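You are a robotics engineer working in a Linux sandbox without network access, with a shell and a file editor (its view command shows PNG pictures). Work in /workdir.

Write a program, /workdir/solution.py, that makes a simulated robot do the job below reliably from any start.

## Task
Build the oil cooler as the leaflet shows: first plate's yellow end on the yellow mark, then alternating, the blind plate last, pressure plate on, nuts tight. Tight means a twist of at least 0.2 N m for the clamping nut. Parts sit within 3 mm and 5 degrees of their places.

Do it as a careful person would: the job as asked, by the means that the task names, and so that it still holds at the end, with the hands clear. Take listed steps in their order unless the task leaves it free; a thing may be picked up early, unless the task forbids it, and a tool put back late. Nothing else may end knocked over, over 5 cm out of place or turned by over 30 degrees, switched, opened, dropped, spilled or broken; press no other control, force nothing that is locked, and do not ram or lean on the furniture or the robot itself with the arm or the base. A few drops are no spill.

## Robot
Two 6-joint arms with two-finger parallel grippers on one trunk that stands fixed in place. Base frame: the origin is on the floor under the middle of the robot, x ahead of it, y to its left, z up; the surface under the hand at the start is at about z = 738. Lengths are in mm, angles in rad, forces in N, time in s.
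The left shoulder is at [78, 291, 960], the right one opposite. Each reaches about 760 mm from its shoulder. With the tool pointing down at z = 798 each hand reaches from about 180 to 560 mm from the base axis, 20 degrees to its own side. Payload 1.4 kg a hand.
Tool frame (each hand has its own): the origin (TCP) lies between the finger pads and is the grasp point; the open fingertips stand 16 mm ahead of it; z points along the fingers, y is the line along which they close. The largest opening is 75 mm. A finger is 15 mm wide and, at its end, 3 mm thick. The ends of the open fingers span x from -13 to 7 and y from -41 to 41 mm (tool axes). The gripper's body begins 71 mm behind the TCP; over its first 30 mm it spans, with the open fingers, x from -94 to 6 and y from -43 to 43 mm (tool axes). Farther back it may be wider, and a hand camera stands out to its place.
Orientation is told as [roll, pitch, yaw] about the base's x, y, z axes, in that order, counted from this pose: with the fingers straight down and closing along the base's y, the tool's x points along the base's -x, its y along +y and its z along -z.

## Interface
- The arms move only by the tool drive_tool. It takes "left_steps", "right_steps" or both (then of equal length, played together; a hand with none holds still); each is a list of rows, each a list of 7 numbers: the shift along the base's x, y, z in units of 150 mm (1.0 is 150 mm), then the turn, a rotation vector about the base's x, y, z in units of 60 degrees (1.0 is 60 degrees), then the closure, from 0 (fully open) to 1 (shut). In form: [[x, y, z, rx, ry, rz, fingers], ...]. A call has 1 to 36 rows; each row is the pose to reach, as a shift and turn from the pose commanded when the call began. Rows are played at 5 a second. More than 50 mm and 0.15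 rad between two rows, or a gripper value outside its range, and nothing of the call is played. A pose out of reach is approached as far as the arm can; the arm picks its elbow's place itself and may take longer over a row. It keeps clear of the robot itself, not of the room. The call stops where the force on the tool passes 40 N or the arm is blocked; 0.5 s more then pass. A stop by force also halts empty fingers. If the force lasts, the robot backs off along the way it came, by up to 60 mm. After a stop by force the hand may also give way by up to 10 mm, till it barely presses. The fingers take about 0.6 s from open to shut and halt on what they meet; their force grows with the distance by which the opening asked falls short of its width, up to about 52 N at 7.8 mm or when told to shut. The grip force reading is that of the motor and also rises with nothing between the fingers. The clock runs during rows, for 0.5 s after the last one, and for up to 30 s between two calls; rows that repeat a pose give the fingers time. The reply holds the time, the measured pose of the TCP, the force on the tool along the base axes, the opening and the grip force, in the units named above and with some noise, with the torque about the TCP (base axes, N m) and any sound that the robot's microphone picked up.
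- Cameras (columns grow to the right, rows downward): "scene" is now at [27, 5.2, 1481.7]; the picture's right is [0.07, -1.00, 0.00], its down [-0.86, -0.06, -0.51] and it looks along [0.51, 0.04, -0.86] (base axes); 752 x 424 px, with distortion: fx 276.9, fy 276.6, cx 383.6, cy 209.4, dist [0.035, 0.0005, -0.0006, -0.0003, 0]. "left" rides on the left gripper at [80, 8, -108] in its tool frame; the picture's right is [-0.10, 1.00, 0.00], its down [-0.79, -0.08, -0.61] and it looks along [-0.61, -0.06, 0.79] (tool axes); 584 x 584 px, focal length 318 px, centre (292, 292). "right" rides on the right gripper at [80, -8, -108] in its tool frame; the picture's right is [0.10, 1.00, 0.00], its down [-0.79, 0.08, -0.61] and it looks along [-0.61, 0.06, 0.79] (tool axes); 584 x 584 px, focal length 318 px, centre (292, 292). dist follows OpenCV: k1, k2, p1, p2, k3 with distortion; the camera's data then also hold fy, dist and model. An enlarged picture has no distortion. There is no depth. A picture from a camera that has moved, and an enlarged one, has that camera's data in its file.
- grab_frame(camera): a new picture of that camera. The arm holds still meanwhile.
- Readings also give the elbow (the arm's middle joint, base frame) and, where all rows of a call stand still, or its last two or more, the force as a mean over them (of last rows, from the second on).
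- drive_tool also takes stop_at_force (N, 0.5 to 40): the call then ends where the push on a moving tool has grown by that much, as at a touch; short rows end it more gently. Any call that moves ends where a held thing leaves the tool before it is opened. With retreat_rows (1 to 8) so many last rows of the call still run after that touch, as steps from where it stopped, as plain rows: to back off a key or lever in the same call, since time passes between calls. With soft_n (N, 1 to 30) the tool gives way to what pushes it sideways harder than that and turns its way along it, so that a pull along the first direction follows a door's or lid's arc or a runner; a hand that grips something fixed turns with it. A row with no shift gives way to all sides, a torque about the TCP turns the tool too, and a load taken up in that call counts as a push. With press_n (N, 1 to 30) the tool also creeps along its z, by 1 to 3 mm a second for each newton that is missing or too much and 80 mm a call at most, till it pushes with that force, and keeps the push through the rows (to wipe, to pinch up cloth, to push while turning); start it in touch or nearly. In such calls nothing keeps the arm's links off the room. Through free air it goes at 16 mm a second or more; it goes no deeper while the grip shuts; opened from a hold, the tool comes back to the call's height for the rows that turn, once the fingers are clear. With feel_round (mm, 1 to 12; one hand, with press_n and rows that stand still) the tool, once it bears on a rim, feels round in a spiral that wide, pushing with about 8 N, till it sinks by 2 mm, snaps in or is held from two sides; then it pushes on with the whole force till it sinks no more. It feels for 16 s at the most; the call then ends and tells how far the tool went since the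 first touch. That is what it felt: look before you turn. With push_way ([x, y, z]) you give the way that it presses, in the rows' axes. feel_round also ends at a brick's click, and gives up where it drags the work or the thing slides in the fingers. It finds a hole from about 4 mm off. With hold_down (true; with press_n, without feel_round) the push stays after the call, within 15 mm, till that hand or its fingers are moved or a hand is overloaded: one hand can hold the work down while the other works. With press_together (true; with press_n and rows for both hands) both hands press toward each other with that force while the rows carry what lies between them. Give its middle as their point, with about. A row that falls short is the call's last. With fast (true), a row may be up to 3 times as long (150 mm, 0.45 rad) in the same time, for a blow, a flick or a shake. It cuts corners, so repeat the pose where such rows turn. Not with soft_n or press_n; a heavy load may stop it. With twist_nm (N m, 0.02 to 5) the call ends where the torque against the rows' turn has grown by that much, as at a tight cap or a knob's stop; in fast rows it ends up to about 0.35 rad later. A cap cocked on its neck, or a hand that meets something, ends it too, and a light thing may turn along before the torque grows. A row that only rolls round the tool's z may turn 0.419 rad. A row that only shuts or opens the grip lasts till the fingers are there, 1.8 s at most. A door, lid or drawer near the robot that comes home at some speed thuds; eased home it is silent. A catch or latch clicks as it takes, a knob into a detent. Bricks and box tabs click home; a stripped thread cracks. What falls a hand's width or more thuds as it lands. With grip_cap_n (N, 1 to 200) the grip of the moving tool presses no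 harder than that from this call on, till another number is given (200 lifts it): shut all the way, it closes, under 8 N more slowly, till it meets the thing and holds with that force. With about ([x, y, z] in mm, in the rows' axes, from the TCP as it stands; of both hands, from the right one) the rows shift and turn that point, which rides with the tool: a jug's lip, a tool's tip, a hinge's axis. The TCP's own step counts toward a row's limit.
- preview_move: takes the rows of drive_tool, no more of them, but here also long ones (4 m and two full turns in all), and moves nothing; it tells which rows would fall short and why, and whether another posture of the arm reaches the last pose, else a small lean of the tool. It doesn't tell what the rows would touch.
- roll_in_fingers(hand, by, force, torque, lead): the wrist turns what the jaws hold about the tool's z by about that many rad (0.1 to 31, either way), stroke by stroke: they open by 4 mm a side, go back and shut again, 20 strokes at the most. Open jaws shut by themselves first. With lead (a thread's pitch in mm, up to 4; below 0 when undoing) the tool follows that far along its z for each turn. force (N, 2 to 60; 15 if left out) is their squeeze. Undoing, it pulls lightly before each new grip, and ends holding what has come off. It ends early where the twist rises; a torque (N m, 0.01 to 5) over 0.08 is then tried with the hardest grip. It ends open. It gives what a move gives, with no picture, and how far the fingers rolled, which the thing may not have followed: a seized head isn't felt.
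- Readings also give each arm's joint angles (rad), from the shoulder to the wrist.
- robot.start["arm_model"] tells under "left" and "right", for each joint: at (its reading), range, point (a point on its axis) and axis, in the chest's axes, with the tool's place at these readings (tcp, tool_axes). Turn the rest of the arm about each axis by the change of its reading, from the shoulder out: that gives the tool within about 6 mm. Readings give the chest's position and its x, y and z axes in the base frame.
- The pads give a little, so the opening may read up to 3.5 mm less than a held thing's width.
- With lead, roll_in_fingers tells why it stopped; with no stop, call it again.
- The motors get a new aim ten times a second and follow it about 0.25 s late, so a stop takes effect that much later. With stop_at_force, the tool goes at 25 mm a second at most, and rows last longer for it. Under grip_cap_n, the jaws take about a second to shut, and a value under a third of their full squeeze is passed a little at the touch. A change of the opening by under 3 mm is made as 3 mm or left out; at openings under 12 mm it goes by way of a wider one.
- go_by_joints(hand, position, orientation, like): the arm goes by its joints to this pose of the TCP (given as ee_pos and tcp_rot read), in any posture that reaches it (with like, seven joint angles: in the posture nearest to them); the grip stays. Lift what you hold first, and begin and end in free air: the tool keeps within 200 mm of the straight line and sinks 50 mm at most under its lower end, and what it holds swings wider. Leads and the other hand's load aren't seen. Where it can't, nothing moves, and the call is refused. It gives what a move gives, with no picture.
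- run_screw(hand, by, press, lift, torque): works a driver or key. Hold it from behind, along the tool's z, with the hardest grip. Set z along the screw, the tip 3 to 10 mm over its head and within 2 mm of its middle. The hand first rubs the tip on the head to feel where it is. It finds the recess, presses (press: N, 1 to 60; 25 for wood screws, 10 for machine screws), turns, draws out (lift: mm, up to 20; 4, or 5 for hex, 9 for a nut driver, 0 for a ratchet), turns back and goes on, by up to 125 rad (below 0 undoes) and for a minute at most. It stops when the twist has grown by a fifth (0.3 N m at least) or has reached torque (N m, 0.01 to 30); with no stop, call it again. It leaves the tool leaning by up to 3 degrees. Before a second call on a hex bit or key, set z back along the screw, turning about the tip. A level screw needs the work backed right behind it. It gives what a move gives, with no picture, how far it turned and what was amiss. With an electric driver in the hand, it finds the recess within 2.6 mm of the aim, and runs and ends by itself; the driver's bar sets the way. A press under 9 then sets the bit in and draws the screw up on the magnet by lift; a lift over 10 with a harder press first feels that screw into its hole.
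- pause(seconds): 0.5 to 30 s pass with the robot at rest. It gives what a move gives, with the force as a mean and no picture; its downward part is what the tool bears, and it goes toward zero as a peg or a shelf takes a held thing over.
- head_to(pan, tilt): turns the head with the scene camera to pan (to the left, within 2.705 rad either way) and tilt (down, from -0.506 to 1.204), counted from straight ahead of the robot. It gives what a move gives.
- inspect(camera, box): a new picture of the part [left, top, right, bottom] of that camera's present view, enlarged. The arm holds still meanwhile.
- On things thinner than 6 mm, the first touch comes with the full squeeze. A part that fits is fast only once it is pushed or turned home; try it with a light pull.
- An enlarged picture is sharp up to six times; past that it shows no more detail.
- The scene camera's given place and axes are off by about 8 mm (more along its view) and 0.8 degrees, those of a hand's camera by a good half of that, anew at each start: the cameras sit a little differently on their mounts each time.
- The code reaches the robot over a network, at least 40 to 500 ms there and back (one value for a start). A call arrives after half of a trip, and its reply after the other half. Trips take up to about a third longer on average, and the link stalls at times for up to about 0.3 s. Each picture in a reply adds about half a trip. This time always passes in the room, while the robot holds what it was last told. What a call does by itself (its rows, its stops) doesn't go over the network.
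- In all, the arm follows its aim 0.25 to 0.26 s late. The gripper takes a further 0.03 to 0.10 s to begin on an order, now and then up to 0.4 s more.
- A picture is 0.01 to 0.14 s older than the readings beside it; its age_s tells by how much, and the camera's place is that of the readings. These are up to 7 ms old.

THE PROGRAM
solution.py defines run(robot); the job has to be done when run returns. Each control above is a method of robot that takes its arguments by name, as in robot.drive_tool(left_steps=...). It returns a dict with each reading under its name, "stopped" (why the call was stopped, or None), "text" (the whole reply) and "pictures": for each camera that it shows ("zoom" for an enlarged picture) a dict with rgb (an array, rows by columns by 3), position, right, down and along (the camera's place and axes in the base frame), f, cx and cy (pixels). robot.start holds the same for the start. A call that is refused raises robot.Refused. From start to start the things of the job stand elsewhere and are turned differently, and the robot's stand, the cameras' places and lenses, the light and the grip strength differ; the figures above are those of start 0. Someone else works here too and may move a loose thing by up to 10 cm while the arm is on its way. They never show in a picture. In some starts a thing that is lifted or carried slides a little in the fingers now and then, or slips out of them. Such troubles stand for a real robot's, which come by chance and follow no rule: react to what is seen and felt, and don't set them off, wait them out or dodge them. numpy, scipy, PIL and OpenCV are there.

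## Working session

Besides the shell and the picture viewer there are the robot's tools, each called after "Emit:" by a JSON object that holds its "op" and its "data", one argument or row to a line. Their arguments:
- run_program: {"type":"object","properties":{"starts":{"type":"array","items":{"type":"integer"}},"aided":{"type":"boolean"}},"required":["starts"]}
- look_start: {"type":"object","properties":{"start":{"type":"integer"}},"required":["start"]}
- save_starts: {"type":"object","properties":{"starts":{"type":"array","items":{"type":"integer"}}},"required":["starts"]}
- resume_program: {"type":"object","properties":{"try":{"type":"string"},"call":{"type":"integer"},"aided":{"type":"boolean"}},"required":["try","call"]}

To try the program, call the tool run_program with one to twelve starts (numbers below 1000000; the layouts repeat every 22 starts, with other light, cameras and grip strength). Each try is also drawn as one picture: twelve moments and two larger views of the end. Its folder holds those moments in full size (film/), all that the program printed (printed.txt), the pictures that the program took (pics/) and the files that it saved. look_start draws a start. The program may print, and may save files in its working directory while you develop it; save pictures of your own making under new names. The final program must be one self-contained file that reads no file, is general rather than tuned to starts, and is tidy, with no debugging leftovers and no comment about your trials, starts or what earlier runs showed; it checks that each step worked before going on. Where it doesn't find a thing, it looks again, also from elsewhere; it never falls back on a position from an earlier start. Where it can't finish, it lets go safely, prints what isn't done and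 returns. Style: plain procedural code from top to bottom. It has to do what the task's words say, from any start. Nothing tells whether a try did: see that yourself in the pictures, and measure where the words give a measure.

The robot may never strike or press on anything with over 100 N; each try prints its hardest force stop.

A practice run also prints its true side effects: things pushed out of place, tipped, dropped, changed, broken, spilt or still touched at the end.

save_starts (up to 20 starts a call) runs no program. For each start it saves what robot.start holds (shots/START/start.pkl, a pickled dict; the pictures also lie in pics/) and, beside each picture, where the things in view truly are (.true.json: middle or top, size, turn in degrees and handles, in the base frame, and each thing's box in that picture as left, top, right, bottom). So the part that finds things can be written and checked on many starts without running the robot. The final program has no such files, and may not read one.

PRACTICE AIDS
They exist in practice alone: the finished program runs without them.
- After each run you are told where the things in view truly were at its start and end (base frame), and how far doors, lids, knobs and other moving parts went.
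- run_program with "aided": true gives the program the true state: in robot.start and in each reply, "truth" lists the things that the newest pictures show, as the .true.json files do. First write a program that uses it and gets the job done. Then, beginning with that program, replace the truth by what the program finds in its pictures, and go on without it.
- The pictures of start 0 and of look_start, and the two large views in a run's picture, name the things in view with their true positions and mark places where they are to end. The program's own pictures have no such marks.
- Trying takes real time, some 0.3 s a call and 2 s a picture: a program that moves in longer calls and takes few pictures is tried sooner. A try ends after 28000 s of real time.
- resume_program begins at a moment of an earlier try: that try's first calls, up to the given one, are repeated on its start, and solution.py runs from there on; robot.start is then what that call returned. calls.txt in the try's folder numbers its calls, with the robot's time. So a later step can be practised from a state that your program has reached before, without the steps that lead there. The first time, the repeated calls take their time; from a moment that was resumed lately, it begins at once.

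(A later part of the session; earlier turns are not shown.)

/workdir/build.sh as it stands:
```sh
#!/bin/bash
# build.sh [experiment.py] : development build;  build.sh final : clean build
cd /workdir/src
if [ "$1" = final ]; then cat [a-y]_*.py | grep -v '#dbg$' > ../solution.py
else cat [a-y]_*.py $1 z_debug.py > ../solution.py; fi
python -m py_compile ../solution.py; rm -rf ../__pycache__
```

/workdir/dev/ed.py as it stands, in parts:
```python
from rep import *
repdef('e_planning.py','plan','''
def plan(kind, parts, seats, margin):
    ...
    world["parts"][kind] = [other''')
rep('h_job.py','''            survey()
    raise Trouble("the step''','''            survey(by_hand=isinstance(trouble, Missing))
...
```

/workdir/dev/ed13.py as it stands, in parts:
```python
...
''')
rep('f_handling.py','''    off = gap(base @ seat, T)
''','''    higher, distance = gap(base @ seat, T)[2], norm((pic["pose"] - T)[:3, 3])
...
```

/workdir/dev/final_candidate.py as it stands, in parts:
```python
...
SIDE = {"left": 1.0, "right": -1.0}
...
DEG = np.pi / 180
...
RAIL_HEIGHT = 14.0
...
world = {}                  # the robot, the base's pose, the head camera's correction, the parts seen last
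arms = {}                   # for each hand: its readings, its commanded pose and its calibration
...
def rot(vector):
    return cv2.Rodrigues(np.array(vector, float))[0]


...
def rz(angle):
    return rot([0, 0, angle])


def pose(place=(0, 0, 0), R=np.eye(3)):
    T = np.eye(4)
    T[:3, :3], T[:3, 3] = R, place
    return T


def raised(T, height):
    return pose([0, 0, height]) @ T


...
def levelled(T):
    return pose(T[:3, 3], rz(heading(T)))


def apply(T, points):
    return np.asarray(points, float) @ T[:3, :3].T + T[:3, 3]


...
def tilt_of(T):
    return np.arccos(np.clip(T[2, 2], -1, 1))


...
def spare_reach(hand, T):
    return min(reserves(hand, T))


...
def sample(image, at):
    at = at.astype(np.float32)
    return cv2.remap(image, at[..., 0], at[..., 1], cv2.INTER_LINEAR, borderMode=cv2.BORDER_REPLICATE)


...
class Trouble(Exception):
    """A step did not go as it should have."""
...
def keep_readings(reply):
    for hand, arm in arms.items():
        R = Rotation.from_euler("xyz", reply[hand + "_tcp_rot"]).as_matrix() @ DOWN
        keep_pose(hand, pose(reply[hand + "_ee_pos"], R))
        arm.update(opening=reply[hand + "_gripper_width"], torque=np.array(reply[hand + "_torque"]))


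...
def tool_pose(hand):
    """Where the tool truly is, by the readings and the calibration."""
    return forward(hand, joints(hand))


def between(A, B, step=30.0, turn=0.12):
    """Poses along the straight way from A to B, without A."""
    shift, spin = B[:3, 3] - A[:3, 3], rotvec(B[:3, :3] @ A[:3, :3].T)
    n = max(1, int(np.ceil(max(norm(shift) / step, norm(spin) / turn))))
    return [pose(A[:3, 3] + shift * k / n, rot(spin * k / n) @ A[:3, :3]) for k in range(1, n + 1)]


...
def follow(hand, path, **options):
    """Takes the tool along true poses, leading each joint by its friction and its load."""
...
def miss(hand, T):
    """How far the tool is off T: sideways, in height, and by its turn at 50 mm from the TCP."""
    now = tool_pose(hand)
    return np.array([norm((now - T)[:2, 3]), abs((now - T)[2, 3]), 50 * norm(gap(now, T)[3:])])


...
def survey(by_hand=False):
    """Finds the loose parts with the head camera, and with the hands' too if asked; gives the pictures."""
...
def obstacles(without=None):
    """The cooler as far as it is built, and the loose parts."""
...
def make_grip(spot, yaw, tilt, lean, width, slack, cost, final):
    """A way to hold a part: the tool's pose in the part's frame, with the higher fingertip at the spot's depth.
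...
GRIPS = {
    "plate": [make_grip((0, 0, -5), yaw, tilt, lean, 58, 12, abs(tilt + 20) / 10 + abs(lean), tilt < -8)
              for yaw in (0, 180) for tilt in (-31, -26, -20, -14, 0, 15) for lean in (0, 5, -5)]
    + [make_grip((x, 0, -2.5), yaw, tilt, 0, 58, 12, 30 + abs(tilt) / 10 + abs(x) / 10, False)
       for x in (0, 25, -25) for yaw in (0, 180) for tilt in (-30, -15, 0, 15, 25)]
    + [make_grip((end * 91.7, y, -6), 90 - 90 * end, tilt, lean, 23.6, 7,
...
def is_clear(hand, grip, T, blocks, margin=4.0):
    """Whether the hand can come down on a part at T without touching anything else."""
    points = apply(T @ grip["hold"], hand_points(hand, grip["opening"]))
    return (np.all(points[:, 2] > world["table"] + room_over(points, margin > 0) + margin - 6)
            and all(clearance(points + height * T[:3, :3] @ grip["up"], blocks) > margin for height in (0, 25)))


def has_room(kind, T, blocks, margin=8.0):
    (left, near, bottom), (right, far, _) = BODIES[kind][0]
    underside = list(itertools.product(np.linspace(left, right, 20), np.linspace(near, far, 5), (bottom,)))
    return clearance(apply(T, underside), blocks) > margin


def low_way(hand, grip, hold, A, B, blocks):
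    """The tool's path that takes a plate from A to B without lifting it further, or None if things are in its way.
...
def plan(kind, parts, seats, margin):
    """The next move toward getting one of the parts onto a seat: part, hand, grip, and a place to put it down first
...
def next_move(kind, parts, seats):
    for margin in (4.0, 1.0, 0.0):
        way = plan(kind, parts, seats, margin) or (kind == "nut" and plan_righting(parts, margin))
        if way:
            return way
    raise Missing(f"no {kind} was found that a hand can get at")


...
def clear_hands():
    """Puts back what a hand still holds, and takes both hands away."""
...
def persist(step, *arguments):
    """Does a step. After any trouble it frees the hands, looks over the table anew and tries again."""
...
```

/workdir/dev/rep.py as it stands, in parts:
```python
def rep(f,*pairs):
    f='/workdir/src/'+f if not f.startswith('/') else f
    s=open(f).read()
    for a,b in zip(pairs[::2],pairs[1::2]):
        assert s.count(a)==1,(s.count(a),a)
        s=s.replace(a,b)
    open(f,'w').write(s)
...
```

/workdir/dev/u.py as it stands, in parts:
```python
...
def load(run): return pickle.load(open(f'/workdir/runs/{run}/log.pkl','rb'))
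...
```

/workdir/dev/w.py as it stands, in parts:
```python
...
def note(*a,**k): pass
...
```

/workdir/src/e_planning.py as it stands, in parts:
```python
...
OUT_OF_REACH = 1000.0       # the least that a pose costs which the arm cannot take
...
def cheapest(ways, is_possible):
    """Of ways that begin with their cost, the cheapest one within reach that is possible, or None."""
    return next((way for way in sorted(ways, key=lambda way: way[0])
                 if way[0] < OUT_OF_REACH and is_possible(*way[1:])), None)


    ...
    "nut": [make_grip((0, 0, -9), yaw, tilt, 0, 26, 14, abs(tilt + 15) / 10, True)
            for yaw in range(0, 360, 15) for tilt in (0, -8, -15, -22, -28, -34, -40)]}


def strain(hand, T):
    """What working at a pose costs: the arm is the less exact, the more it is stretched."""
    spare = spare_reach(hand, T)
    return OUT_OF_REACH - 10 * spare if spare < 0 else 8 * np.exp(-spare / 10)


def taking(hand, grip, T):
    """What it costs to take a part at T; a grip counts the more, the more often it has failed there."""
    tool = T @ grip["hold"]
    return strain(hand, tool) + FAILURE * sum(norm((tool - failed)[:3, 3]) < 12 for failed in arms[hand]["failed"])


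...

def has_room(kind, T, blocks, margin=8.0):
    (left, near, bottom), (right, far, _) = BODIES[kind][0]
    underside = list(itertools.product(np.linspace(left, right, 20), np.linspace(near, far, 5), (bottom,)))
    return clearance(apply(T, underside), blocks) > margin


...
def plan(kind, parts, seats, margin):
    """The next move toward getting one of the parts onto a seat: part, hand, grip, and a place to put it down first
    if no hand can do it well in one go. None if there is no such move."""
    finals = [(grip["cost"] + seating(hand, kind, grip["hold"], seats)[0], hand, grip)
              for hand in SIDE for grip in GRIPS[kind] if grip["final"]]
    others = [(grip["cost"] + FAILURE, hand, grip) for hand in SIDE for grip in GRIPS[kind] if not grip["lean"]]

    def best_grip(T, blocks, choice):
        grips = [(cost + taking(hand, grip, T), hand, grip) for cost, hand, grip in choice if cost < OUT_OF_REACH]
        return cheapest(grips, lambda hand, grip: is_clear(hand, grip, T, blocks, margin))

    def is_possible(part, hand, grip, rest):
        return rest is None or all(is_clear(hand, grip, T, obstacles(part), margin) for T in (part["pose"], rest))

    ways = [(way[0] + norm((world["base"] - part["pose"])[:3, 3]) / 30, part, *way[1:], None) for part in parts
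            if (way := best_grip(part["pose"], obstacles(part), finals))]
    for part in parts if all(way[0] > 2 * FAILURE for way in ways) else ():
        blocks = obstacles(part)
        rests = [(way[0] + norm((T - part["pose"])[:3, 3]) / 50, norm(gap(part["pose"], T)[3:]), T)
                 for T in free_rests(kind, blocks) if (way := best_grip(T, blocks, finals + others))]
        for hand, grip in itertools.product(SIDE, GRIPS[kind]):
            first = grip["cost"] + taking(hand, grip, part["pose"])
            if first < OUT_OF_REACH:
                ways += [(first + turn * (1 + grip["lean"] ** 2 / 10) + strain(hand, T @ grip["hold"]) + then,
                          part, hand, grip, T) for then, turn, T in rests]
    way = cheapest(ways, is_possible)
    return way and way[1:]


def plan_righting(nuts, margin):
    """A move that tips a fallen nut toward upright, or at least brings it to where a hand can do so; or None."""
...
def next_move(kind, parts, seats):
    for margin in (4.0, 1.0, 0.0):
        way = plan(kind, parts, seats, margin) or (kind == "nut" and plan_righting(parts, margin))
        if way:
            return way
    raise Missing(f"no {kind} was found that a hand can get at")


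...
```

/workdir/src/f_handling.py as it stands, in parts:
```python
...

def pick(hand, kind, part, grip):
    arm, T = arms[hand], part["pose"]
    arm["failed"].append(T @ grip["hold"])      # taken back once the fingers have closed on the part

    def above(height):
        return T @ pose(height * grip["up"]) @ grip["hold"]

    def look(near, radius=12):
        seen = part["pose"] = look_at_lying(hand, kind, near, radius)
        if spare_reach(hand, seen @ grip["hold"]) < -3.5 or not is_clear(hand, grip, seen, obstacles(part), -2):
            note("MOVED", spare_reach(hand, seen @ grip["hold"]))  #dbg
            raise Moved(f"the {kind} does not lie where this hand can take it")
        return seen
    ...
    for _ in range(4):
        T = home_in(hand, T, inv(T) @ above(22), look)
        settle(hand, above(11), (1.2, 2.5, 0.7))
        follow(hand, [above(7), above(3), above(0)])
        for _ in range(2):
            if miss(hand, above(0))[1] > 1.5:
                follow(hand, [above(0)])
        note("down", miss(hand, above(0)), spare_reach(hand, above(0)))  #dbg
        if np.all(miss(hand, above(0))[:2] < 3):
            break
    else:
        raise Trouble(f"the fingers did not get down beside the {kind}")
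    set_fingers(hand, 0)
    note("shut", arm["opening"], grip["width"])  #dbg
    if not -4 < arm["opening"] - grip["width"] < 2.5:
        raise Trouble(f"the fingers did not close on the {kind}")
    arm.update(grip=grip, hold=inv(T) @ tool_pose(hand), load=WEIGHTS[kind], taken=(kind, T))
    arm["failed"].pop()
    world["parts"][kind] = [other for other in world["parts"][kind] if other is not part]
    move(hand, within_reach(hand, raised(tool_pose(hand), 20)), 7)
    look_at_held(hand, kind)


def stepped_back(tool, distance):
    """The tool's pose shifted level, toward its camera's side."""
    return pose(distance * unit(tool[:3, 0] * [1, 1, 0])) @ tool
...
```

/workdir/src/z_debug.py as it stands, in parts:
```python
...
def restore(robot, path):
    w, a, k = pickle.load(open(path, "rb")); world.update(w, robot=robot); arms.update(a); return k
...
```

View /workdir/dev/a.png

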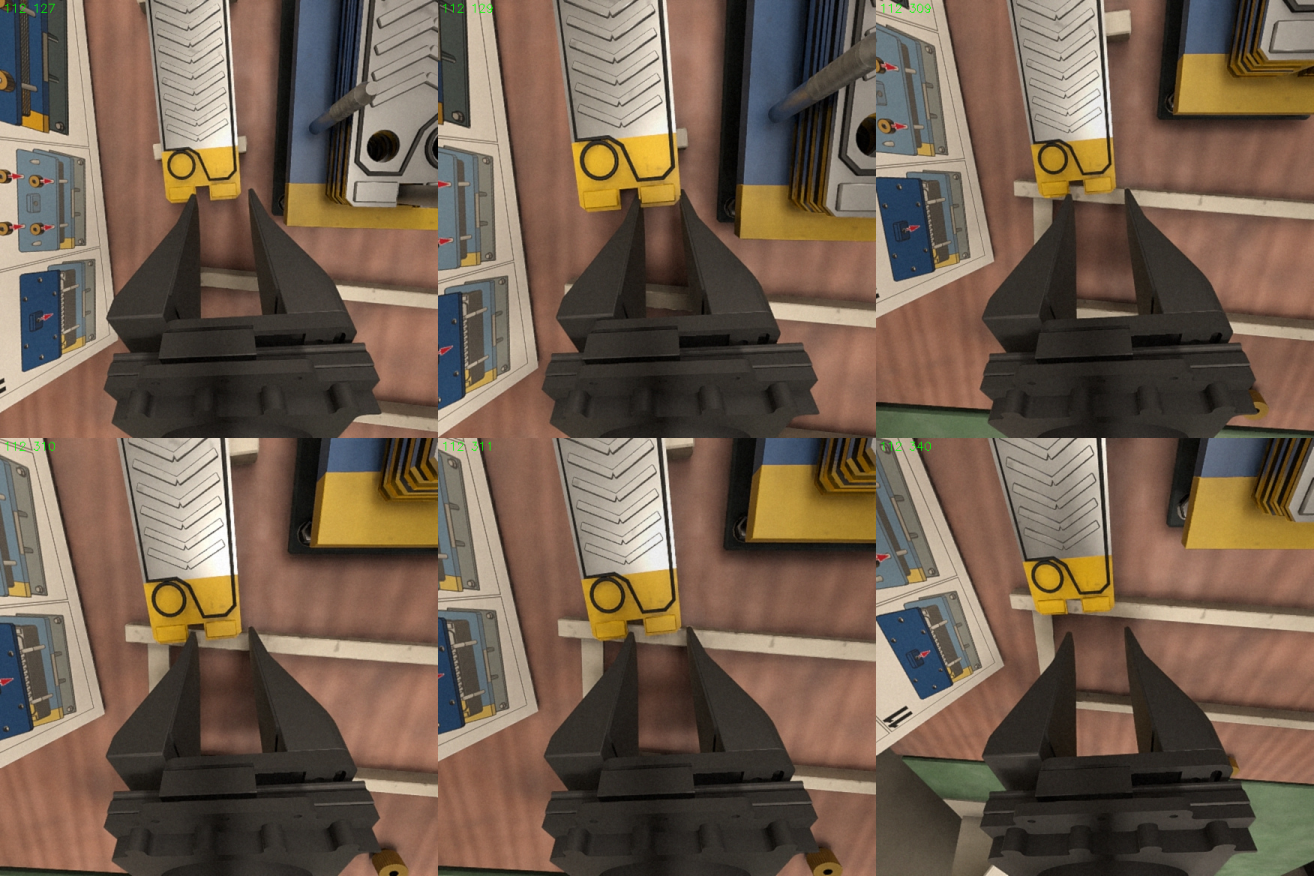

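View /workdir/runs/039_start112/clutter.png

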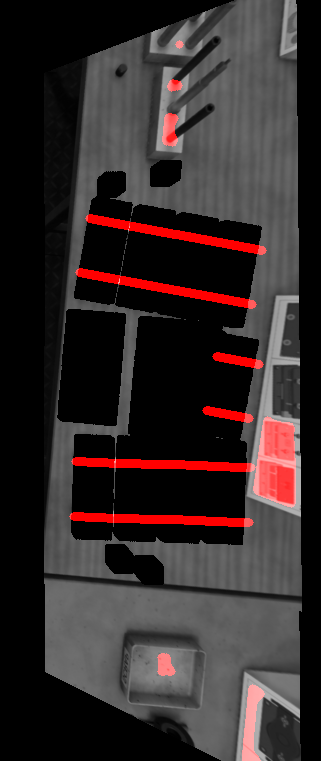

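```bash
cd /workdir/dev && cat t65.py; ls -d ../runs/03[6-9]*/state_9.pkl | sed 's/.*runs.//; s/.state.*//' | awk -F'start' '{print $0, $2%22}' | sort -k2 -n | tr '\n' ';'; echo; grep -l "left the tool\|left the fingers" ../runs/03[0-9]*/notes.txt | wc -l; ls -d ../runs/03[0-9]* | wc -l; for f in ../runs/03[0-8]*/notes.txt; do awk -v f=$f '/PLAN/{p=$0} /TROUBLE.*(left the tool|left the fingers)/{print f, substr(p,1,210)}' $f | sed -E 's/  +/ /g; s/...runs.//; s/.notes.txt//'; done
```

```text
from w import *
done=set()
for f in sorted(glob.glob('/workdir/runs/03*/state_1.pkl'))[::-1]:
    s=int(f.split('start')[1].split('/')[0])
    if s%22 in done or (len(sys.argv)>1 and s%2!=int(sys.argv[1])): continue
    done.add(s%22)
    W,A,_=pickle.load(open(f,'rb'));world.update(W);arms.update(A)
    if 'rests' not in W: continue
    world['rests']['plate']=[raised(levelled(T), world["table"] + PLATE_ON_RAILS - T[2, 3]) for T in W['rests']['plate']]
    steps=[('plate',k==8,[pose([0,0,4*k+2],rz(k*np.pi))]) for k in range(9)]+[('cover',False,[pose([0,0,44],rz(a)) for a in (0,np.pi)])]+[('nut',False,[pose([*u,60],rz(a*DEG)) for a in range(0,360,15)]) for u in sorted(STUDS,key=lambda u:u[1])]
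    out=[];t0=time.time()
    for kind,blind,seats in steps:
        for i in range(3):
            try: part,hand,grip,rest=next_move(kind,[p for p in world['parts'][kind] if p['blind']==blind],seats)
            except Trouble as e: out.append('FAIL');break
            if rest is not None:
                low=kind=='plate' and low_way(hand,grip,grip['hold'],raised(part['pose'],20),raised(rest,18 if kind=='plate' else 32),obstacles(part))
                out.append('%s>(%d,%s%d,%d,%s)'%(hand[0],spare_reach(hand,part['pose']@grip['hold']),'em'[int(grip['width']>40)],grip['lean'],norm(gap(part['pose'],rest)[3:])/DEG,len(low) if low else 'HIGH'));part['pose']=rest;continue
            out.append('%s%s'%(hand[0].upper(),grip['lean'] or ''))
            world['parts'][kind]=[p for p in world['parts'][kind] if p is not part]
            if kind!='nut':world['top']=kind,seats[0]
            break
    print(s,world['base'][:2,3].round(),' '.join(out),round(time.time()-t0),flush=True)
037_start88 0;038_start88 0;039_start110 0;037_start89 1;037_start90 2;039_start112 2;036_start69 3;037_start91 3;037_start92 4;037_start93 5;039_start115 5;036_start50 6;037_start94 6;036_start51 7;037_start95 7;037_start96 8;037_start97 9;039_start119 9;036_start54 10;037_start98 10;039_start120 10;036_start11 11;037_start99 11;039_start99 11;036_start56 12;038_start100 12;036_start13 13;038_start101 13;038_start102 14;039_start124 14;036_start15 15;038_start103 15;038_start104 16;039_start126 16;038_start105 17;036_start40 18;038_start106 18;036_start63 19;038_start107 19;
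28
85
033_start15 [c145 p61 330s] PLAN plate [ 0. 0. 14.] [ 497.73 -200.77 756.98 -0.1 -0.05 90.66] right [ 4.49 -0. 6.49 180. 26. -0. ] 
033_start23 [c60 p37 216s] PLAN plate [0. 0. 2.] [494.01 257.14 763.99 -0.09 0.07 85.64] left [ 5.48 -0. 6.06 180. 31. -0. ] 
033_start24 [c60 p37 225s] PLAN plate [0. 0. 2.] [541.74 336.65 763.87 -0.16 0.09 92.53] left [ 4.49 -0. 6.49 180. 26. -0. ] 
033_start24 [c371 p139 745s] PLAN plate [ 0. 0. 30.] [ 651.33 -100. 764.42 -0.08 -0.06 101.39] right [-90.55 19.89 2.29 161.74 9.51 -3.12] [ 392.82 -151.64 764.41 -0.02 0.01 -78.66]
033_start39 [c552 p155 967s] PLAN nut [52. 37. 60.] [ 392.02 -263.96 749.65 0.01 0.02 0.02] left [ -3.57 6.18 1.07 180. 40. 120. ] 
033_start40 [c347 p127 605s] PLAN plate [ 0. 0. 34.] [656.92 95.39 776.2 -0.14 0. 80.09] left [ 94.82 20.67 2.6 -157.69 -9.27 176.22] [494.83 319.24 776.57 -0.11 0.04 88.93]
033_start69 [c284 p101 505s] PLAN plate [ 0. 0. 30.] [ 631.43 -115.78 754.81 -0.07 -0.04 95.13] right [-90.55 19.08 2.84 167.82 9.78 -2.1 ] [ 368.49 -138.95 755. -0.01 0.03 -84.91]
033_start69 [c403 p138 661s] PLAN cover [ 0. 0. 44.] [355.72 138.74 746.71 -0.12 0.08 94.25] left [ 3.27 -0. 20.9 180. 20. -0. ] 
034_start40 [c85 p46 249s] PLAN plate [0. 0. 6.] [407.03 321.17 776.31 -0.07 0.05 88.9 ] left [ -5.48 0. 6.06 180. 31. 180. ] 
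034_start40 [c252 p114 602s] PLAN plate [ 0. 0. 18.] [ 448.47 -149.24 776.47 -0.09 -0.04 79.02] left [ 5.48 0.7 2.97 174.17 30.87 -3. ] 
034_start50 [c549 p202 1068s] PLAN plate [ 0. 0. 34.] [638.43 31.07 772.47 -0.01 0.04 67.78] left [ 88.43 20.95 3.29 -156.73 18.49 -172.24] [536.38 289.35 770.23 0. 0. 90.97]
034_start53 [c220 p104 595s] PLAN plate [ 0. 0. 14.] [ 485.24 -179.29 762.1 -0.1 -0.08 92.32] right [ 5.48 -0.7 2.97 -174.17 30.87 3. ] 
034_start53 [c281 p129 734s] PLAN plate [ 0. 0. 18.] [ 397.51 -182.76 761.84 -0.05 -0.04 92.28] left [ 5.48 -0. 6.06 180. 31. -0. ] 
034_start53 [c626 p236 1310s] PLAN nut [-52. -37. 60.] [412.19 433.13 760.5 -0.16 0.14 -0.01] left [ -6.05 0. 1.76 180. 34. 180. ] 
034_start53 [c767 p295 1616s] PLAN nut [52. 37. 60.] [ 499.57 -315.78 760.72 0.07 0.09 0. ] right [ -7.14 0. 1.07 180. 40. 180. ] 
036_start13 [c108 p53 275s] PLAN plate [ 0. 0. 10.] [363.8 284.19 751.08 -0.09 0.09 93.16] left [ 3.27 -0. 6.9 180. 20. -0. ] 
036_start13 [c610 p233 988s] PLAN nut [52. 37. 60.] [ 532.14 -325.59 750.75 0.06 0.14 0. ] right [ -6.05 0. 1.76 180. 34. 180. ] 
036_start15 [c193 p77 398s] PLAN plate [ 0. 0. 22.] [ 332.64 -206.48 747.14 0.04 0.01 90.42] right [ 3.27 -0. 6.9 180. 20. -0. ] 
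036_start15 [c842 p342 1878s] PLAN nut [-52. 37. 60.] [ 473.28 -209.67 745.45 -0.04 0.02 0. ] right [ -2.14 -0.57 3.14 -180. 15. -165. ] 
036_start40 [c176 p82 369s] PLAN plate [ 0. 0. 14.] [572.39 332.54 763.2 -0.17 0.03 91.06] left [ -4.49 0. 6.49 180. 26. 180. ] 
036_start40 [c208 p99 424s] PLAN plate [ 0. 0. 14.] [573.85 332.56 763.45 -0.15 0.06 91.34] left [ -3.27 0. 6.9 180. 20. 180. ] 
036_start50 [c421 p157 723s] PLAN plate [ 0. 0. 34.] [645.29 70.09 756.35 -0.1 -0.01 83.84] left [ 92.7 19.64 1.52 -162. 0. -180. ] [530. 303.84 756.91 0. 0. 93.05]
036_start50 [c473 p174 791s] PLAN plate [ 0. 0. 34.] [530. 303.84 756.91 0. 0. 93.05] left [ 5.48 -0. 6.06 180. 31. -0. ] 
036_start50 [c502 p187 828s] PLAN plate [ 0. 0. 34.] [532.58 303.3 756.65 -0.11 0.03 91.57] left [ 5.48 -0. 6.06 180. 31. -0. ] 
036_start69 [c274 p115 514s] PLAN plate [ 0. 0. 22.] [565.72 392.77 754.92 -0.08 0.06 94.52] left [ -3.27 0. 6.9 180. 20. 180. ] 
037_start88 [c655 p167 1311s] PLAN nut [-52. 37. 60.] [ 509.39 -355.49 752.45 0.12 0.1 0. ] right [ -3.19 1.84 2.78 180. 22. 150. ] 
037_start91 [c291 p101 596s] PLAN plate [ 0. 0. 30.] [ 527.42 -122.37 754.91 0. 0. 95.25] right [ -2.01 0. 7.18 180. 14. 180. ] [ 439.85 -130.29 754.91 0. 0. -84.77]
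037_start96 [c458 p137 864s] PLAN nut [ 52. -37. 60.] [347.24 459. 746.28 -0.1 -0. -0. ] left [ -1.92 -1.11 3.14 180. 15. -150. ] 
037_start99 [c319 p118 688s] PLAN plate [ 0. 0. 30.] [455.65 206.35 761.69 -0.02 0.05 90.67] left [ -4.49 0. 6.49 180. 26. 180. ] 
037_start99 [c553 p172 1093s] PLAN nut [ 52. -37. 60.] [443.48 349.36 760.77 -0.08 0.09 0.01] left [ -4.89 0. 2.33 180. 28. 180. ] 
037_start99 [c596 p203 1203s] PLAN nut [ 52. -37. 60.] [581.23 367.26 764.35 -0.21 0.05 -79.22] left [ -0. -4.89 2.33 -180. 28. -90. ] 
038_start105 [c99 p45 207s] PLAN plate [ 0. 0. 10.] [ 434.59 -104.89 748.69 -0.03 -0.02 94.26] left [ 4.49 -0. 6.49 180. 26. -0. ] 
038_start107 [c306 p93 460s] PLAN plate [ 0. 0. 30.] [669.47 344.08 761.12 -0.08 0.03 80.47] left [-88.43 19.58 2.31 163.03 19.19 -5.73] [582.59 358.6 761.62 0. 0. 80.47]
038_start88 [c52 p29 118s] PLAN plate [0. 0. 2.] [455.98 330.8 752.95 -0.07 0.04 88.88] left [ 3.27 -0. 6.9 180. 20. -0. ] 
038_start88 [c80 p41 159s] PLAN plate [0. 0. 2.] [454.81 330.67 753.05 -0.05 0.06 88.71] left [ 3.27 -0. 6.9 180. 20. -0. ] 
038_start99 [c182 p69 334s] PLAN plate [ 0. 0. 22.] [365.93 206.68 761.96 -0.06 0.09 90.69] left [ -3.27 0. 6.9 180. 20. 180. ] 
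```

```bash
cd /workdir/dev && cat > t98.py <<'EOF'
# Monte-Carlo: plates that slip along their first way; stores the cases
from w import *
from scipy.optimize import linprog
import copy
def landed(T):
    T=levelled(T)
    P=np.array(list(itertools.product(np.arange(-95,96,2.),(-29,-15,0,15,29),(0,))))
    corner,wide,tight=world['clutter']
    rails=cv2.erode(np.float32(np.abs(tight-RAIL_HEIGHT)<.1),np.ones((3,3),np.uint8))
    h=14.*(sample(rails,(apply(T,P)[None,:,:2]-corner)/2)[0]>.5)
    r=linprog([1,0,0],A_ub=-np.c_[np.ones(len(P)),P[:,:2]],b_ub=-h,bounds=[(None,None)]*3).x
    return pose([*T[:2,3],world['table']+r[0]+2],T[:3,:3]@rot([np.arctan(r[2]),-np.arctan(r[1]),0]))
done=set();cases=[]
rng=np.random.default_rng(int(sys.argv[1]))
for f in sorted(glob.glob('/workdir/runs/03[789]*/state_1.pkl'))[::-1]:
    s=int(f.split('start')[1].split('/')[0])
    if s%22 in done or s%2!=int(sys.argv[1]): continue
    done.add(s%22)
    W,A,_=pickle.load(open(f,'rb'));world.update(W);arms.update(A)
    steps=[('plate',k==8,[pose([0,0,4*k+2],rz(k*np.pi))]) for k in range(9)]
    for kind,blind,seats in steps:
        for i in range(3):
            part,hand,grip,rest=next_move(kind,[p for p in world['parts'][kind] if p['blind']==blind],seats)
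            if rest is not None:
                A0=raised(part['pose'],20)
                low=low_way(hand,grip,grip['hold'],A0,raised(rest,18),obstacles(part))
                if grip['width']<40:
                    path=[A0]+[T@inv(grip['hold']) for T in low] if low else [A0,raised(rest,18)]
                    fine=[T for a,b in zip(path,path[1:]) for T in between(a,b,11,9)]
                    for T in fine[:16] if low else fine[:0]:
                        L=landed(pose([*rng.normal(0,2,2),0])@T@pose(R=rz(rng.normal(0,2)*DEG)))
                        if has_room('plate',L,obstacles(part),0):
                            cases.append(dict(f=f,s=s,T=L,blind=blind,seats=seats,parts=copy.deepcopy({k:[p for p in v if p is not part] for k,v in world['parts'].items()}),top=world['top'],d=norm((L-part['pose'])[:2,3])))
                    if not low: print('HIGH',s,blind,part['pose'][:3,3])
                part['pose']=rest;continue
            world['parts'][kind]=[p for p in world['parts'][kind] if p is not part]
            world['top']=kind,seats[0]
            break
    print(s,len(cases),flush=True)
pickle.dump(cases,open('slipcases%s.pkl'%sys.argv[1],'wb'))
EOF
(OMP_NUM_THREADS=1 python t98.py 0 > o0.txt 2>&1 & OMP_NUM_THREADS=1 python t98.py 1 > o1.txt 2>&1; wait); cat o0.txt o1.txt
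```

```text
126 32
124 80
120 123
HIGH 112 False [ 564.24 -124.9   761.46]
112 166
110 196
99 32
119 75
115 118
```

```bash
cd /workdir/dev && ls ../runs/038_start100 ../runs/037_start91 ../runs/036_start13; ls -la slipcases*
```

```text
../runs/036_start13:
calls.txt
clutter.png
film.png
notes.txt
printed.txt
solution.py
state_10.pkl
state_11.pkl
state_12.pkl
state_13.pkl
state_14.pkl
state_15.pkl
state_16.pkl
state_7.pkl
state_8.pkl
state_9.pkl

../runs/037_start91:
calls.txt
clutter.png
film.png
notes.txt
printed.txt
solution.py
state_10.pkl
state_11.pkl
state_12.pkl
state_13.pkl
state_14.pkl
state_15.pkl
state_16.pkl
state_5.pkl
state_6.pkl
state_7.pkl
state_8.pkl
state_9.pkl

../runs/038_start100:
calls.txt
clutter.png
film.png
notes.txt
printed.txt
solution.py
state_10.pkl
state_11.pkl
state_12.pkl
state_13.pkl
state_14.pkl
state_15.pkl
state_16.pkl
state_8.pkl
state_9.pkl
-rw-r--r-- 1 agent agent 251458 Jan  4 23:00 slipcases0.pkl
-rw-r--r-- 1 agent agent 150542 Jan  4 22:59 slipcases1.pkl
```

```bash
cd /workdir/dev && cat > mklay.py <<'EOF'
from w import *
import zlib
L={}
for f in sorted(glob.glob('/workdir/runs/03[789]*/state_9.pkl'))[::-1]:
    s=int(f.split('start')[1].split('/')[0])
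    if s%22 in L: continue
    W,A,_=pickle.load(open(f,'rb'))
    b=[p for p in W['parts']['plate'] if p['blind']][0]['pose']
    W['parts']['plate']=[dict(pose=T,blind=bool(norm((T-b)[:2,3])<30)) for T in W['rests']['plate']]
    W['top']=None
    W['scene']={k:v for k,v in W['scene'].items() if np.size(v)<100}
    for a in A.values(): a['view']=None;a['failed']=[]
    print(s,len(W['parts']['plate']),sum(p['blind'] for p in W['parts']['plate']),end='; ')
    L[s%22]=(s,W,A)
open('layouts.z','wb').write(zlib.compress(pickle.dumps(L)))
EOF
python mklay.py; ls -la layouts.z
cat >> w.py <<'EOF'
def layout(n):
    import zlib,copy
    global _L
    if '_L' not in globals(): _L=pickle.loads(zlib.decompress(open('/workdir/dev/layouts.z','rb').read()))
    s,W,A=copy.deepcopy(_L[n]);world.update(W);arms.update(A);return s
EOF
python - <<'EOF'
s=open('t98.py').read()
a=s.index("for f in sorted");b=s.index("    steps=")
s=s[:a]+"for f in range(int(sys.argv[1]),20,2):\n    s=layout(f)\n"+s[b:]
open('t98.py','w').write(s)
EOF
(OMP_NUM_THREADS=1 python t98.py 0 > o0.txt 2>&1 & OMP_NUM_THREADS=1 python t98.py 1 > o1.txt 2>&1; wait); cat o0.txt o1.txt
```

```text
99 9 1; 126 9 1; 124 9 1; 120 9 1; 119 9 1; 115 9 1; 112 9 1; 110 9 1; 107 9 1; 106 9 1; 105 9 1; 103 9 1; 101 9 1; 100 9 1; 96 9 1; 95 9 1; 94 9 1; 92 9 1; 91 9 1; 89 9 1; -rw-r--r-- 1 agent agent 205533 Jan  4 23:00 layouts.z
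110 30
HIGH 112 False [ 564.24 -124.9   761.03]
112 73
92 109
94 152
96 184
120 227
100 261
124 309
126 341
106 389
89 43
91 70
115 113
95 156
119 199
99 231
101 256
103 272
105 304
107 331
```

```bash
cd /workdir/dev && cat > t99.py <<'EOF'
# plannability of the slip cases;  t99.py PARITY [failed]
from w import *
cases=pickle.load(open('slipcases%s.pkl'%sys.argv[1],'rb'))
idx=range(0,len(cases),2) if len(sys.argv)<3 else pickle.load(open('slipfail%s.pkl'%sys.argv[1],'rb'))
fails=[];t0=time.time();last=None
for i in idx:
    c=cases[i];layout(c['f']);world['parts']=c['parts'];world['top']=c['top']
    part=dict(pose=c['T'],blind=c['blind']);world['parts']['plate'].append(part)
    for m in (4.,1.,0.):
        way=plan('plate',[part],c['seats'],m)
        if way: break
    if not way or m<1: fails.append(i)
    if not way or m<1 or len(sys.argv)>2: print(i,c['s'],c['blind'],c['T'][:3,3].round(),'d %d tilt %.0f'%(c['d'],tilt_of(c['T'])/DEG),(m,way[1],way[2]['hold'][:3,3].round(),way[2]['lean']) if way else 'FAIL',flush=True)
print(len(fails),'of',len(idx),time.time()-t0)
if len(sys.argv)<3: pickle.dump(fails,open('slipfail%s.pkl'%sys.argv[1],'wb'))
EOF
(OMP_NUM_THREADS=1 timeout 570 python t99.py 0 > o0.txt 2>&1 & OMP_NUM_THREADS=1 timeout 570 python t99.py 1 > o1.txt 2>&1; wait); cat o0.txt o1.txt
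```

```text
98 92 True [619. -57. 752.] d 63 tilt 8 FAIL
100 92 True [622. -78. 752.] d 84 tilt 0 FAIL
142 94 True [642. 141. 755.] d 71 tilt 8 FAIL
144 94 True [646. 162. 757.] d 93 tilt 0 FAIL
222 120 True [630. 235. 751.] d 129 tilt 0 FAIL
250 100 True [642. 130. 753.] d 64 tilt 8 (0.0, 'left', array([93., 18.,  5.]), 4)
252 100 True [641. 154. 750.] d 88 tilt 7 (0.0, 'left', array([-88.,  20.,   3.]), 18)
254 100 True [640. 170. 753.] d 104 tilt 0 (0.0, 'left', array([97., 17.,  5.]), 0)
378 106 True [656. 180. 763.] d 66 tilt 0 FAIL
9 of 195 195.78800129890442
32 89 True [647. -93. 760.] d 65 tilt 0 FAIL
42 89 True [ 640. -201.  760.] d 172 tilt 0 FAIL
102 115 True [655. 106. 763.] d 63 tilt 0 FAIL
104 115 True [649. 126. 763.] d 83 tilt 0 FAIL
112 115 True [646. 215. 763.] d 172 tilt 0 FAIL
146 95 True [650. 113. 747.] d 73 tilt 0 FAIL
222 99 True [627. -92. 762.] d 81 tilt 0 FAIL
320 107 True [651. 198. 762.] d 60 tilt 0 FAIL
330 107 True [649. 301. 762.] d 162 tilt 0 FAIL
9 of 166 158.90755105018616
```

```bash
cd /workdir/dev && cat > t100.py <<'EOF'
from w import *
fam=dict(shallow=[make_grip((end * 91.7, y, -2), 90 - 90 * end, tilt, lean, 23.6, 7,0, False)
       for end in (1, -1) for y in (17.2, -17.2) for tilt in range(-20, 31, 10) for lean in range(-6, 7, 2)],
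 side=[make_grip((x,0,-4),yaw,tilt,lean,58,10,0,False) for x in (-88,-80,-70,-60,60,70,80,88) for yaw in (0,180) for tilt in range(-30,31,10) for lean in range(-10,11,2)],
 deep=[g for g in GRIPS['plate'] if g['width']<40])
for par in '01':
  cases=pickle.load(open('slipcases%s.pkl'%par,'rb'))
  for i in pickle.load(open('slipfail%s.pkl'%par,'rb')):
    c=cases[i];layout(c['f']);world['parts']=c['parts'];world['top']=c['top'];T=c['T'];B=obstacles();out=[]
    for name,G in fam.items():
        r=sorted([(spare_reach(h,T@g['hold']),k,h) for h in SIDE for k,g in enumerate(G)],reverse=True)
        b=next(((round(s),h[0],G[k]['hold'][:2,3].round().tolist(),G[k]['lean']) for s,k,h in r if s>-40 and is_clear(h,G[k],T,B,3.)),None)
        out.append((name,round(r[0][0]),b))
    print(c['s'],T[:3,3].round(),'d %d tilt %.0f'%(c['d'],tilt_of(T)/DEG),*out)
EOF
python t100.py
```

```text
92 [619. -57. 752.] d 63 tilt 8 ('shallow', 32, None) ('side', 32, (-6, 'r', [-73.0, 0.0], 2)) ('deep', 63, (-8, 'l', [95.0, -14.0], 22))
92 [622. -78. 752.] d 84 tilt 0 ('shallow', 18, (5, 'r', [-95.0, 18.0], 4)) ('side', 16, (13, 'r', [-75.0, 1.0], 10)) ('deep', 76, (-5, 'l', [97.0, -14.0], 20))
94 [642. 141. 755.] d 71 tilt 8 ('shallow', -20, (-30, 'l', [88.0, 18.0], 4)) ('side', -18, None) ('deep', 45, (-9, 'l', [-88.0, -14.0], 20))
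94 [646. 162. 757.] d 93 tilt 0 ('shallow', -25, (-38, 'l', [93.0, 18.0], 4)) ('side', -24, None) ('deep', 41, (-27, 'l', [-88.0, -15.0], 16))
120 [630. 235. 751.] d 129 tilt 0 ('shallow', 1, (-19, 'l', [88.0, 18.0], 2)) ('side', 2, (2, 'l', [57.0, 1.0], 10)) ('deep', 69, (-11, 'l', [-88.0, -15.0], 12))
100 [642. 130. 753.] d 64 tilt 8 ('shallow', 25, (14, 'l', [93.0, 18.0], 6)) ('side', 25, (-5, 'l', [65.0, 0.0], 2)) ('deep', 63, (-9, 'l', [-88.0, 20.0], 16))
100 [641. 154. 750.] d 88 tilt 7 ('shallow', 14, (-35, 'l', [-88.0, 18.0], 6)) ('side', 18, (-8, 'l', [-65.0, 1.0], 10)) ('deep', 76, (-5, 'l', [-88.0, 19.0], 14))
100 [640. 170. 753.] d 104 tilt 0 ('shallow', 26, (10, 'l', [97.0, 18.0], 2)) ('side', 23, (20, 'l', [65.0, 1.0], 10)) ('deep', 80, (-12, 'l', [-88.0, 20.0], 16))
106 [656. 180. 763.] d 66 tilt 0 ('shallow', -33, None) ('side', -32, (-33, 'l', [67.0, 1.0], 10)) ('deep', 31, (-39, 'l', [-88.0, -15.0], 14))
89 [647. -93. 760.] d 65 tilt 0 ('shallow', 10, (-5, 'r', [-97.0, 18.0], 2)) ('side', 7, (0, 'r', [-75.0, 1.0], 10)) ('deep', 64, None)
89 [ 640. -201.  760.] d 172 tilt 0 ('shallow', 2, (-13, 'r', [-93.0, 18.0], 4)) ('side', 4, (4, 'r', [-65.0, 1.0], 10)) ('deep', 71, (-3, 'r', [88.0, -13.0], 22))
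115 [655. 106. 763.] d 63 tilt 0 ('shallow', -28, (-38, 'l', [93.0, 18.0], 4)) ('side', -26, None) ('deep', 39, None)
115 [649. 126. 763.] d 83 tilt 0 ('shallow', -26, (-27, 'l', [95.0, 18.0], 6)) ('side', -24, (-38, 'l', [-57.0, 1.0], 10)) ('deep', 43, (-25, 'l', [99.0, 18.0], 10))
115 [646. 215. 763.] d 172 tilt 0 ('shallow', -20, (-29, 'l', [88.0, 18.0], 4)) ('side', -18, (-18, 'l', [-75.0, 1.0], 10)) ('deep', 50, (-30, 'l', [-88.0, -15.0], 12))
95 [650. 113. 747.] d 73 tilt 0 ('shallow', -16, None) ('side', -17, (-35, 'l', [73.0, 1.0], 10)) ('deep', 32, None)
99 [627. -92. 762.] d 81 tilt 0 ('shallow', 16, (0, 'r', [-97.0, 18.0], 2)) ('side', 16, (-31, 'r', [-91.0, 0.0], 0)) ('deep', 77, (-37, 'l', [97.0, 18.0], 4))
107 [651. 198. 762.] d 60 tilt 0 ('shallow', -25, (-34, 'l', [88.0, 18.0], 4)) ('side', -24, (-24, 'l', [61.0, 1.0], 10)) ('deep', 38, None)
107 [649. 301. 762.] d 162 tilt 0 ('shallow', -12, (-23, 'l', [88.0, 18.0], 6)) ('side', -12, (-12, 'l', [-71.0, 1.0], 10)) ('deep', 50, (-20, 'l', [-88.0, -15.0], 12))
```

```bash
cd /workdir/dev && cp -r ../src src_before_shove && cat rep.py && cat > ed14.py <<'EOF'
from rep import *
rep('e_planning.py','''            for yaw in range(0, 360, 15) for tilt in (0, -8, -15, -22, -28, -34, -40)]}
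''','''            for yaw in range(0, 360, 15) for tilt in (0, -8, -15, -22, -28, -34, -40)]}
PUSHES = {end: [make_grip((end * 104, y, 0.5), 90 - 90 * end, tilt, lean, 0, 0, (abs(tilt) + abs(lean)) / 5, False)
                for y in (15, -15) for tilt in range(-30, 11, 10) for lean in range(-28, 29, 4)] for end in (1, -1)}
''','''def has_room(''','''def can_move(part, hand, grip, rest, margin):
    return rest is None or all(is_clear(hand, grip, T, obstacles(part), margin) for T in (part["pose"], rest))


def best_grip(T, blocks, choice, margin):
    grips = [(cost + taking(hand, grip, T), hand, grip) for cost, hand, grip in choice if cost < OUT_OF_REACH]
    return cheapest(grips, lambda hand, grip: is_clear(hand, grip, T, blocks, margin))


def has_room(''','''
    def best_grip(T, blocks, choice):
        grips = [(cost + taking(hand, grip, T), hand, grip) for cost, hand, grip in choice if cost < OUT_OF_REACH]
        return cheapest(grips, lambda hand, grip: is_clear(hand, grip, T, blocks, margin))

    def is_possible(part, hand, grip, rest):
        return rest is None or all(is_clear(hand, grip, T, obstacles(part), margin) for T in (part["pose"], rest))

''','','obstacles(part), finals))]','obstacles(part), finals, margin))]','finals + others))]','finals + others, margin))]',
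'''    way = cheapest(ways, is_possible)
    return way and way[1:]
''','''    way = cheapest(ways, functools.partial(can_move, margin=margin))
    return way and way[1:]


def plan_push(plates, margin):
    """A push with the shut fingers that slides a plate lengthwise to where a hand can take it; or None."""
    choice, ways = [(grip["cost"], hand, grip) for hand in SIDE for grip in GRIPS["plate"]], []
    for plate, end, distance in itertools.product(plates, PUSHES, (30, 50, 70)):
        T, blocks = plate["pose"], obstacles(plate)
        rest = pose(-end * distance * levelled(T)[:3, 0]) @ T
        if has_room("plate", rest, blocks, 0) and best_grip(rest, blocks, choice, 4):
            ways += [(distance + grip["cost"] + taking(hand, grip, T) + strain(hand, rest @ grip["hold"]),
                      plate, hand, grip, rest) for hand in SIDE for grip in PUSHES[end]]
    way = cheapest(ways, functools.partial(can_move, margin=margin))
    return way and way[1:]
''','''        way = plan(kind, parts, seats, margin) or (kind == "nut" and plan_righting(parts, margin))
''','''        way = (plan(kind, parts, seats, margin) or (kind == "plate" and plan_push(parts, margin))
               or (kind == "nut" and plan_righting(parts, margin)))
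''')
rep('f_handling.py','''def pick(hand, kind, part, grip):
    arm, T = arms[hand], part["pose"]
    arm["failed"].append(T @ grip["hold"])      # taken back once the fingers have closed on the part
''','''def reach_down(hand, kind, part, grip):
    """Brings the fingers down beside a part; gives its pose as this hand has seen it."""
    T = part["pose"]
    arms[hand]["failed"].append(T @ grip["hold"])      # taken back once the fingers have closed on the part
''','''        if np.all(miss(hand, above(0))[:2] < 3):
            break
    else:
        raise Trouble(f"the fingers did not get down beside the {kind}")
''','''        if np.all(miss(hand, above(0))[:2] < 3):
            return T
    raise Trouble(f"the fingers did not get down beside the {kind}")


def push(hand, shift):
    """Moves the hand by a shift in short steps, and stops where that meets resistance."""
    for T in between(tool_pose(hand), pose(shift) @ tool_pose(hand), 8):
        follow(hand, [T])
        note("push", miss(hand, T))  #dbg
        if miss(hand, T)[0] > 6:
            break


def pick_up(hand, kind, part, grip, T):
    arm = arms[hand]
''')
rep('h_job.py','''        try:
            pick(hand, kind, part, grip)
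        except Moved:
            continue
''','''        planned = part["pose"]
        try:
            seen = reach_down(hand, kind, part, grip)
        except Moved:
            continue
        if not grip["width"]:
            push(hand, seen @ grip["hold"], (rest - planned)[:3, 3])
            survey()
            continue
        pick_up(hand, kind, part, grip, seen)
''')
rep('f_handling.py','''def push(hand, shift):
    """Moves the hand by a shift in short steps, and stops where that meets resistance."""
    for T in between(tool_pose(hand), pose(shift) @ tool_pose(hand), 8):
''','''def push(hand, start, shift):
    """Shifts the tool in short steps, and stops where that meets resistance."""
    for T in between(start, pose(shift) @ start, 8):
''')
EOF
python ed14.py; grep -n "pick(" ../src/*.py
sed -i "s/way=plan('plate',\[part\],c\['seats'\],m)/way=plan('plate',[part],c['seats'],m) or plan_push([part],m)/; s/way\[2\]\['lean'\])/way[2]['lean'],norm((way[3]-c['T'])[:3,3]).round())/" t99.py
(OMP_NUM_THREADS=1 timeout 570 python t99.py 0 f > o0.txt 2>&1 & OMP_NUM_THREADS=1 timeout 570 python t99.py 1 f > o1.txt 2>&1; wait); cat o0.txt o1.txt | sed 's/np.float64//; s/array//'
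```

```text
def rep(f,*pairs):
    f='/workdir/src/'+f if not f.startswith('/') else f
    s=open(f).read()
    for a,b in zip(pairs[::2],pairs[1::2]):
        assert s.count(a)==1,(s.count(a),a)
        s=s.replace(a,b)
    open(f,'w').write(s)
def repdef(f,name,new):
    import re
    f='/workdir/src/'+f
    s=open(f).read()
    m=re.search(r'^def '+name+r'\(.*?(?=^\S|\Z)(?<=\n\n)',s,re.S|re.M);assert m,name
    old=m.group(0);tail=old[len(old.rstrip('\n')):]
    open(f,'w').write(s[:m.start()]+(new.strip('\n')+tail if new else '')+s[m.end():])
98 92 True [619. -57. 752.] d 63 tilt 8 FAIL
100 92 True [622. -78. 752.] d 84 tilt 0 (4.0, 'right', ([-105.,   18.,   13.]), 12, (30.0))
142 94 True [642. 141. 755.] d 71 tilt 8 FAIL
144 94 True [646. 162. 757.] d 93 tilt 0 (4.0, 'left', ([105.,  20.,  12.]), 24, (30.0))
222 120 True [630. 235. 751.] d 129 tilt 0 (4.0, 'left', ([105.,  19.,  12.]), 20, (30.0))
250 100 True [642. 130. 753.] d 64 tilt 8 (1.0, 'left', ([-99., -10.,  10.]), 28, (70.0))
252 100 True [641. 154. 750.] d 88 tilt 7 (0.0, 'left', ([-88.,  20.,   3.]), 18, (250.0))
254 100 True [640. 170. 753.] d 104 tilt 0 (4.0, 'left', ([105.,  18.,  13.]), 12, (30.0))
378 106 True [656. 180. 763.] d 66 tilt 0 (4.0, 'left', ([105.,  21.,  11.]), 28, (30.0))
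3 of 9 29.80072784423828
32 89 True [647. -93. 760.] d 65 tilt 0 (4.0, 'right', ([-105.,   18.,   12.]), 16, (30.0))
42 89 True [ 640. -201.  760.] d 172 tilt 0 (4.0, 'right', ([-105.,   18.,   12.]), 16, (30.0))
102 115 True [655. 106. 763.] d 63 tilt 0 (4.0, 'left', ([105.,  19.,  12.]), 20, (30.0))
104 115 True [649. 126. 763.] d 83 tilt 0 (4.0, 'left', ([105.,  19.,  12.]), 20, (30.0))
112 115 True [646. 215. 763.] d 172 tilt 0 (4.0, 'left', ([105.,  20.,  12.]), 24, (30.0))
146 95 True [650. 113. 747.] d 73 tilt 0 (4.0, 'left', ([105.,  20.,  12.]), 24, (30.0))
222 99 True [627. -92. 762.] d 81 tilt 0 (4.0, 'right', ([-105.,   18.,   13.]), 12, (30.0))
320 107 True [651. 198. 762.] d 60 tilt 0 (4.0, 'left', ([105.,  20.,  12.]), 24, (30.0))
330 107 True [649. 301. 762.] d 162 tilt 0 (4.0, 'left', ([105.,  21.,  11.]), 28, (30.0))
0 of 9 15.546473979949951
```

```bash
cd /workdir && sed -n 411,416p runs/039_start112/calls.txt; cat > dev/e17.py <<'EOF'

def run(robot):
    restore(robot, "/workdir/runs/039_start112/state_9.pkl")
    keep_readings(robot.start)
    for arm in arms.values(): arm["aim"] = arm["read"]
    arms["left"]["closure"] = 1.0
    clear_hands(); survey()
    persist(fit_plate, "plate", True, [pose([0, 0, 34], rz(0))])
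    clear_hands()
EOF
./build.sh ../dev/e17.py
```

```text
411 707.5 s drive_tool
412 707.8 s grab_frame
413 710.1 s drive_tool
414 711.4 s pause
415 712.9 s drive_tool
416 715.7 s drive_tool
```

Emit:
{"op": "resume_program", "data": {
  "try": "039_start112",
  "call": 413,
  "aided": true
}}

```text
start 112: the program ran to its end; ended at 847 s after 76 calls; force stops 0; side effects: none; picture: runs/040_start112/film.png
truly, at the start (base frame, mm): channel plate middle [374.0, 324.0, 760.0], turned -88.0 degrees; channel plate middle [462.0, 327.0, 760.0], turned -88.0 degrees; channel plate middle [550.0, 330.0, 760.0], turned -88.0 degrees; channel plate middle [638.0, 332.0, 760.0], turned -88.0 degrees; channel plate middle [393.0, -157.0, 760.0], turned -80.0 degrees; channel plate middle [480.0, -141.0, 760.0], turned -80.0 degrees; channel plate middle [566.0, -125.0, 760.0], turned -80.0 degrees; channel plate middle [653.0, -109.0, 760.0], turned -80.0 degrees; blind plate middle [647.0, 119.0, 760.0], turned -80.0 degrees; pressure plate middle [376.0, 81.0, 761.0], turned -85.0 degrees; clamping nut middle [433.0, 477.0, 752.0], turned 38.0 degrees; clamping nut middle [494.0, 499.0, 752.0], turned -89.0 degrees; clamping nut middle [414.0, -295.0, 752.0], turned -110.0 degrees; clamping nut middle [525.0, -319.0, 752.0], turned -86.0 degrees; distance tube middle [518.0, -377.0, 826.0], turned -85.0 degrees; drive shaft middle [523.0, -435.0, 831.0], turned -85.0 degrees
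truly, at the end (base frame, mm): channel plate middle [533.0, 105.0, 806.0], turned -85.0 degrees; channel plate middle [532.0, 104.0, 802.0], turned 95.0 degrees; channel plate middle [532.0, 104.0, 798.0], turned -85.0 degrees; channel plate middle [532.0, 105.0, 822.0], turned -85.0 degrees; channel plate middle [533.0, 105.0, 810.0], turned 95.0 degrees; channel plate middle [533.0, 105.0, 814.0], turned -85.0 degrees; channel plate middle [533.0, 104.0, 818.0], turned 95.0 degrees; channel plate middle [533.0, 105.0, 826.0], turned 95.0 degrees; blind plate middle [533.0, 104.0, 830.0], turned -85.0 degrees; pressure plate middle [376.0, 81.0, 761.0], turned -85.0 degrees; clamping nut middle [433.0, 477.0, 752.0], turned 38.0 degrees; clamping nut middle [494.0, 499.0, 752.0], turned -89.0 degrees; clamping nut middle [414.0, -295.0, 752.0], turned -110.0 degrees; clamping nut middle [525.0, -319.0, 752.0], turned -86.0 degrees; retaining cap middle [435.0, -532.0, 752.0], turned -85.0 degrees; bronze bush middle [440.0, -662.0, 759.0], turned -85.0 degrees
```

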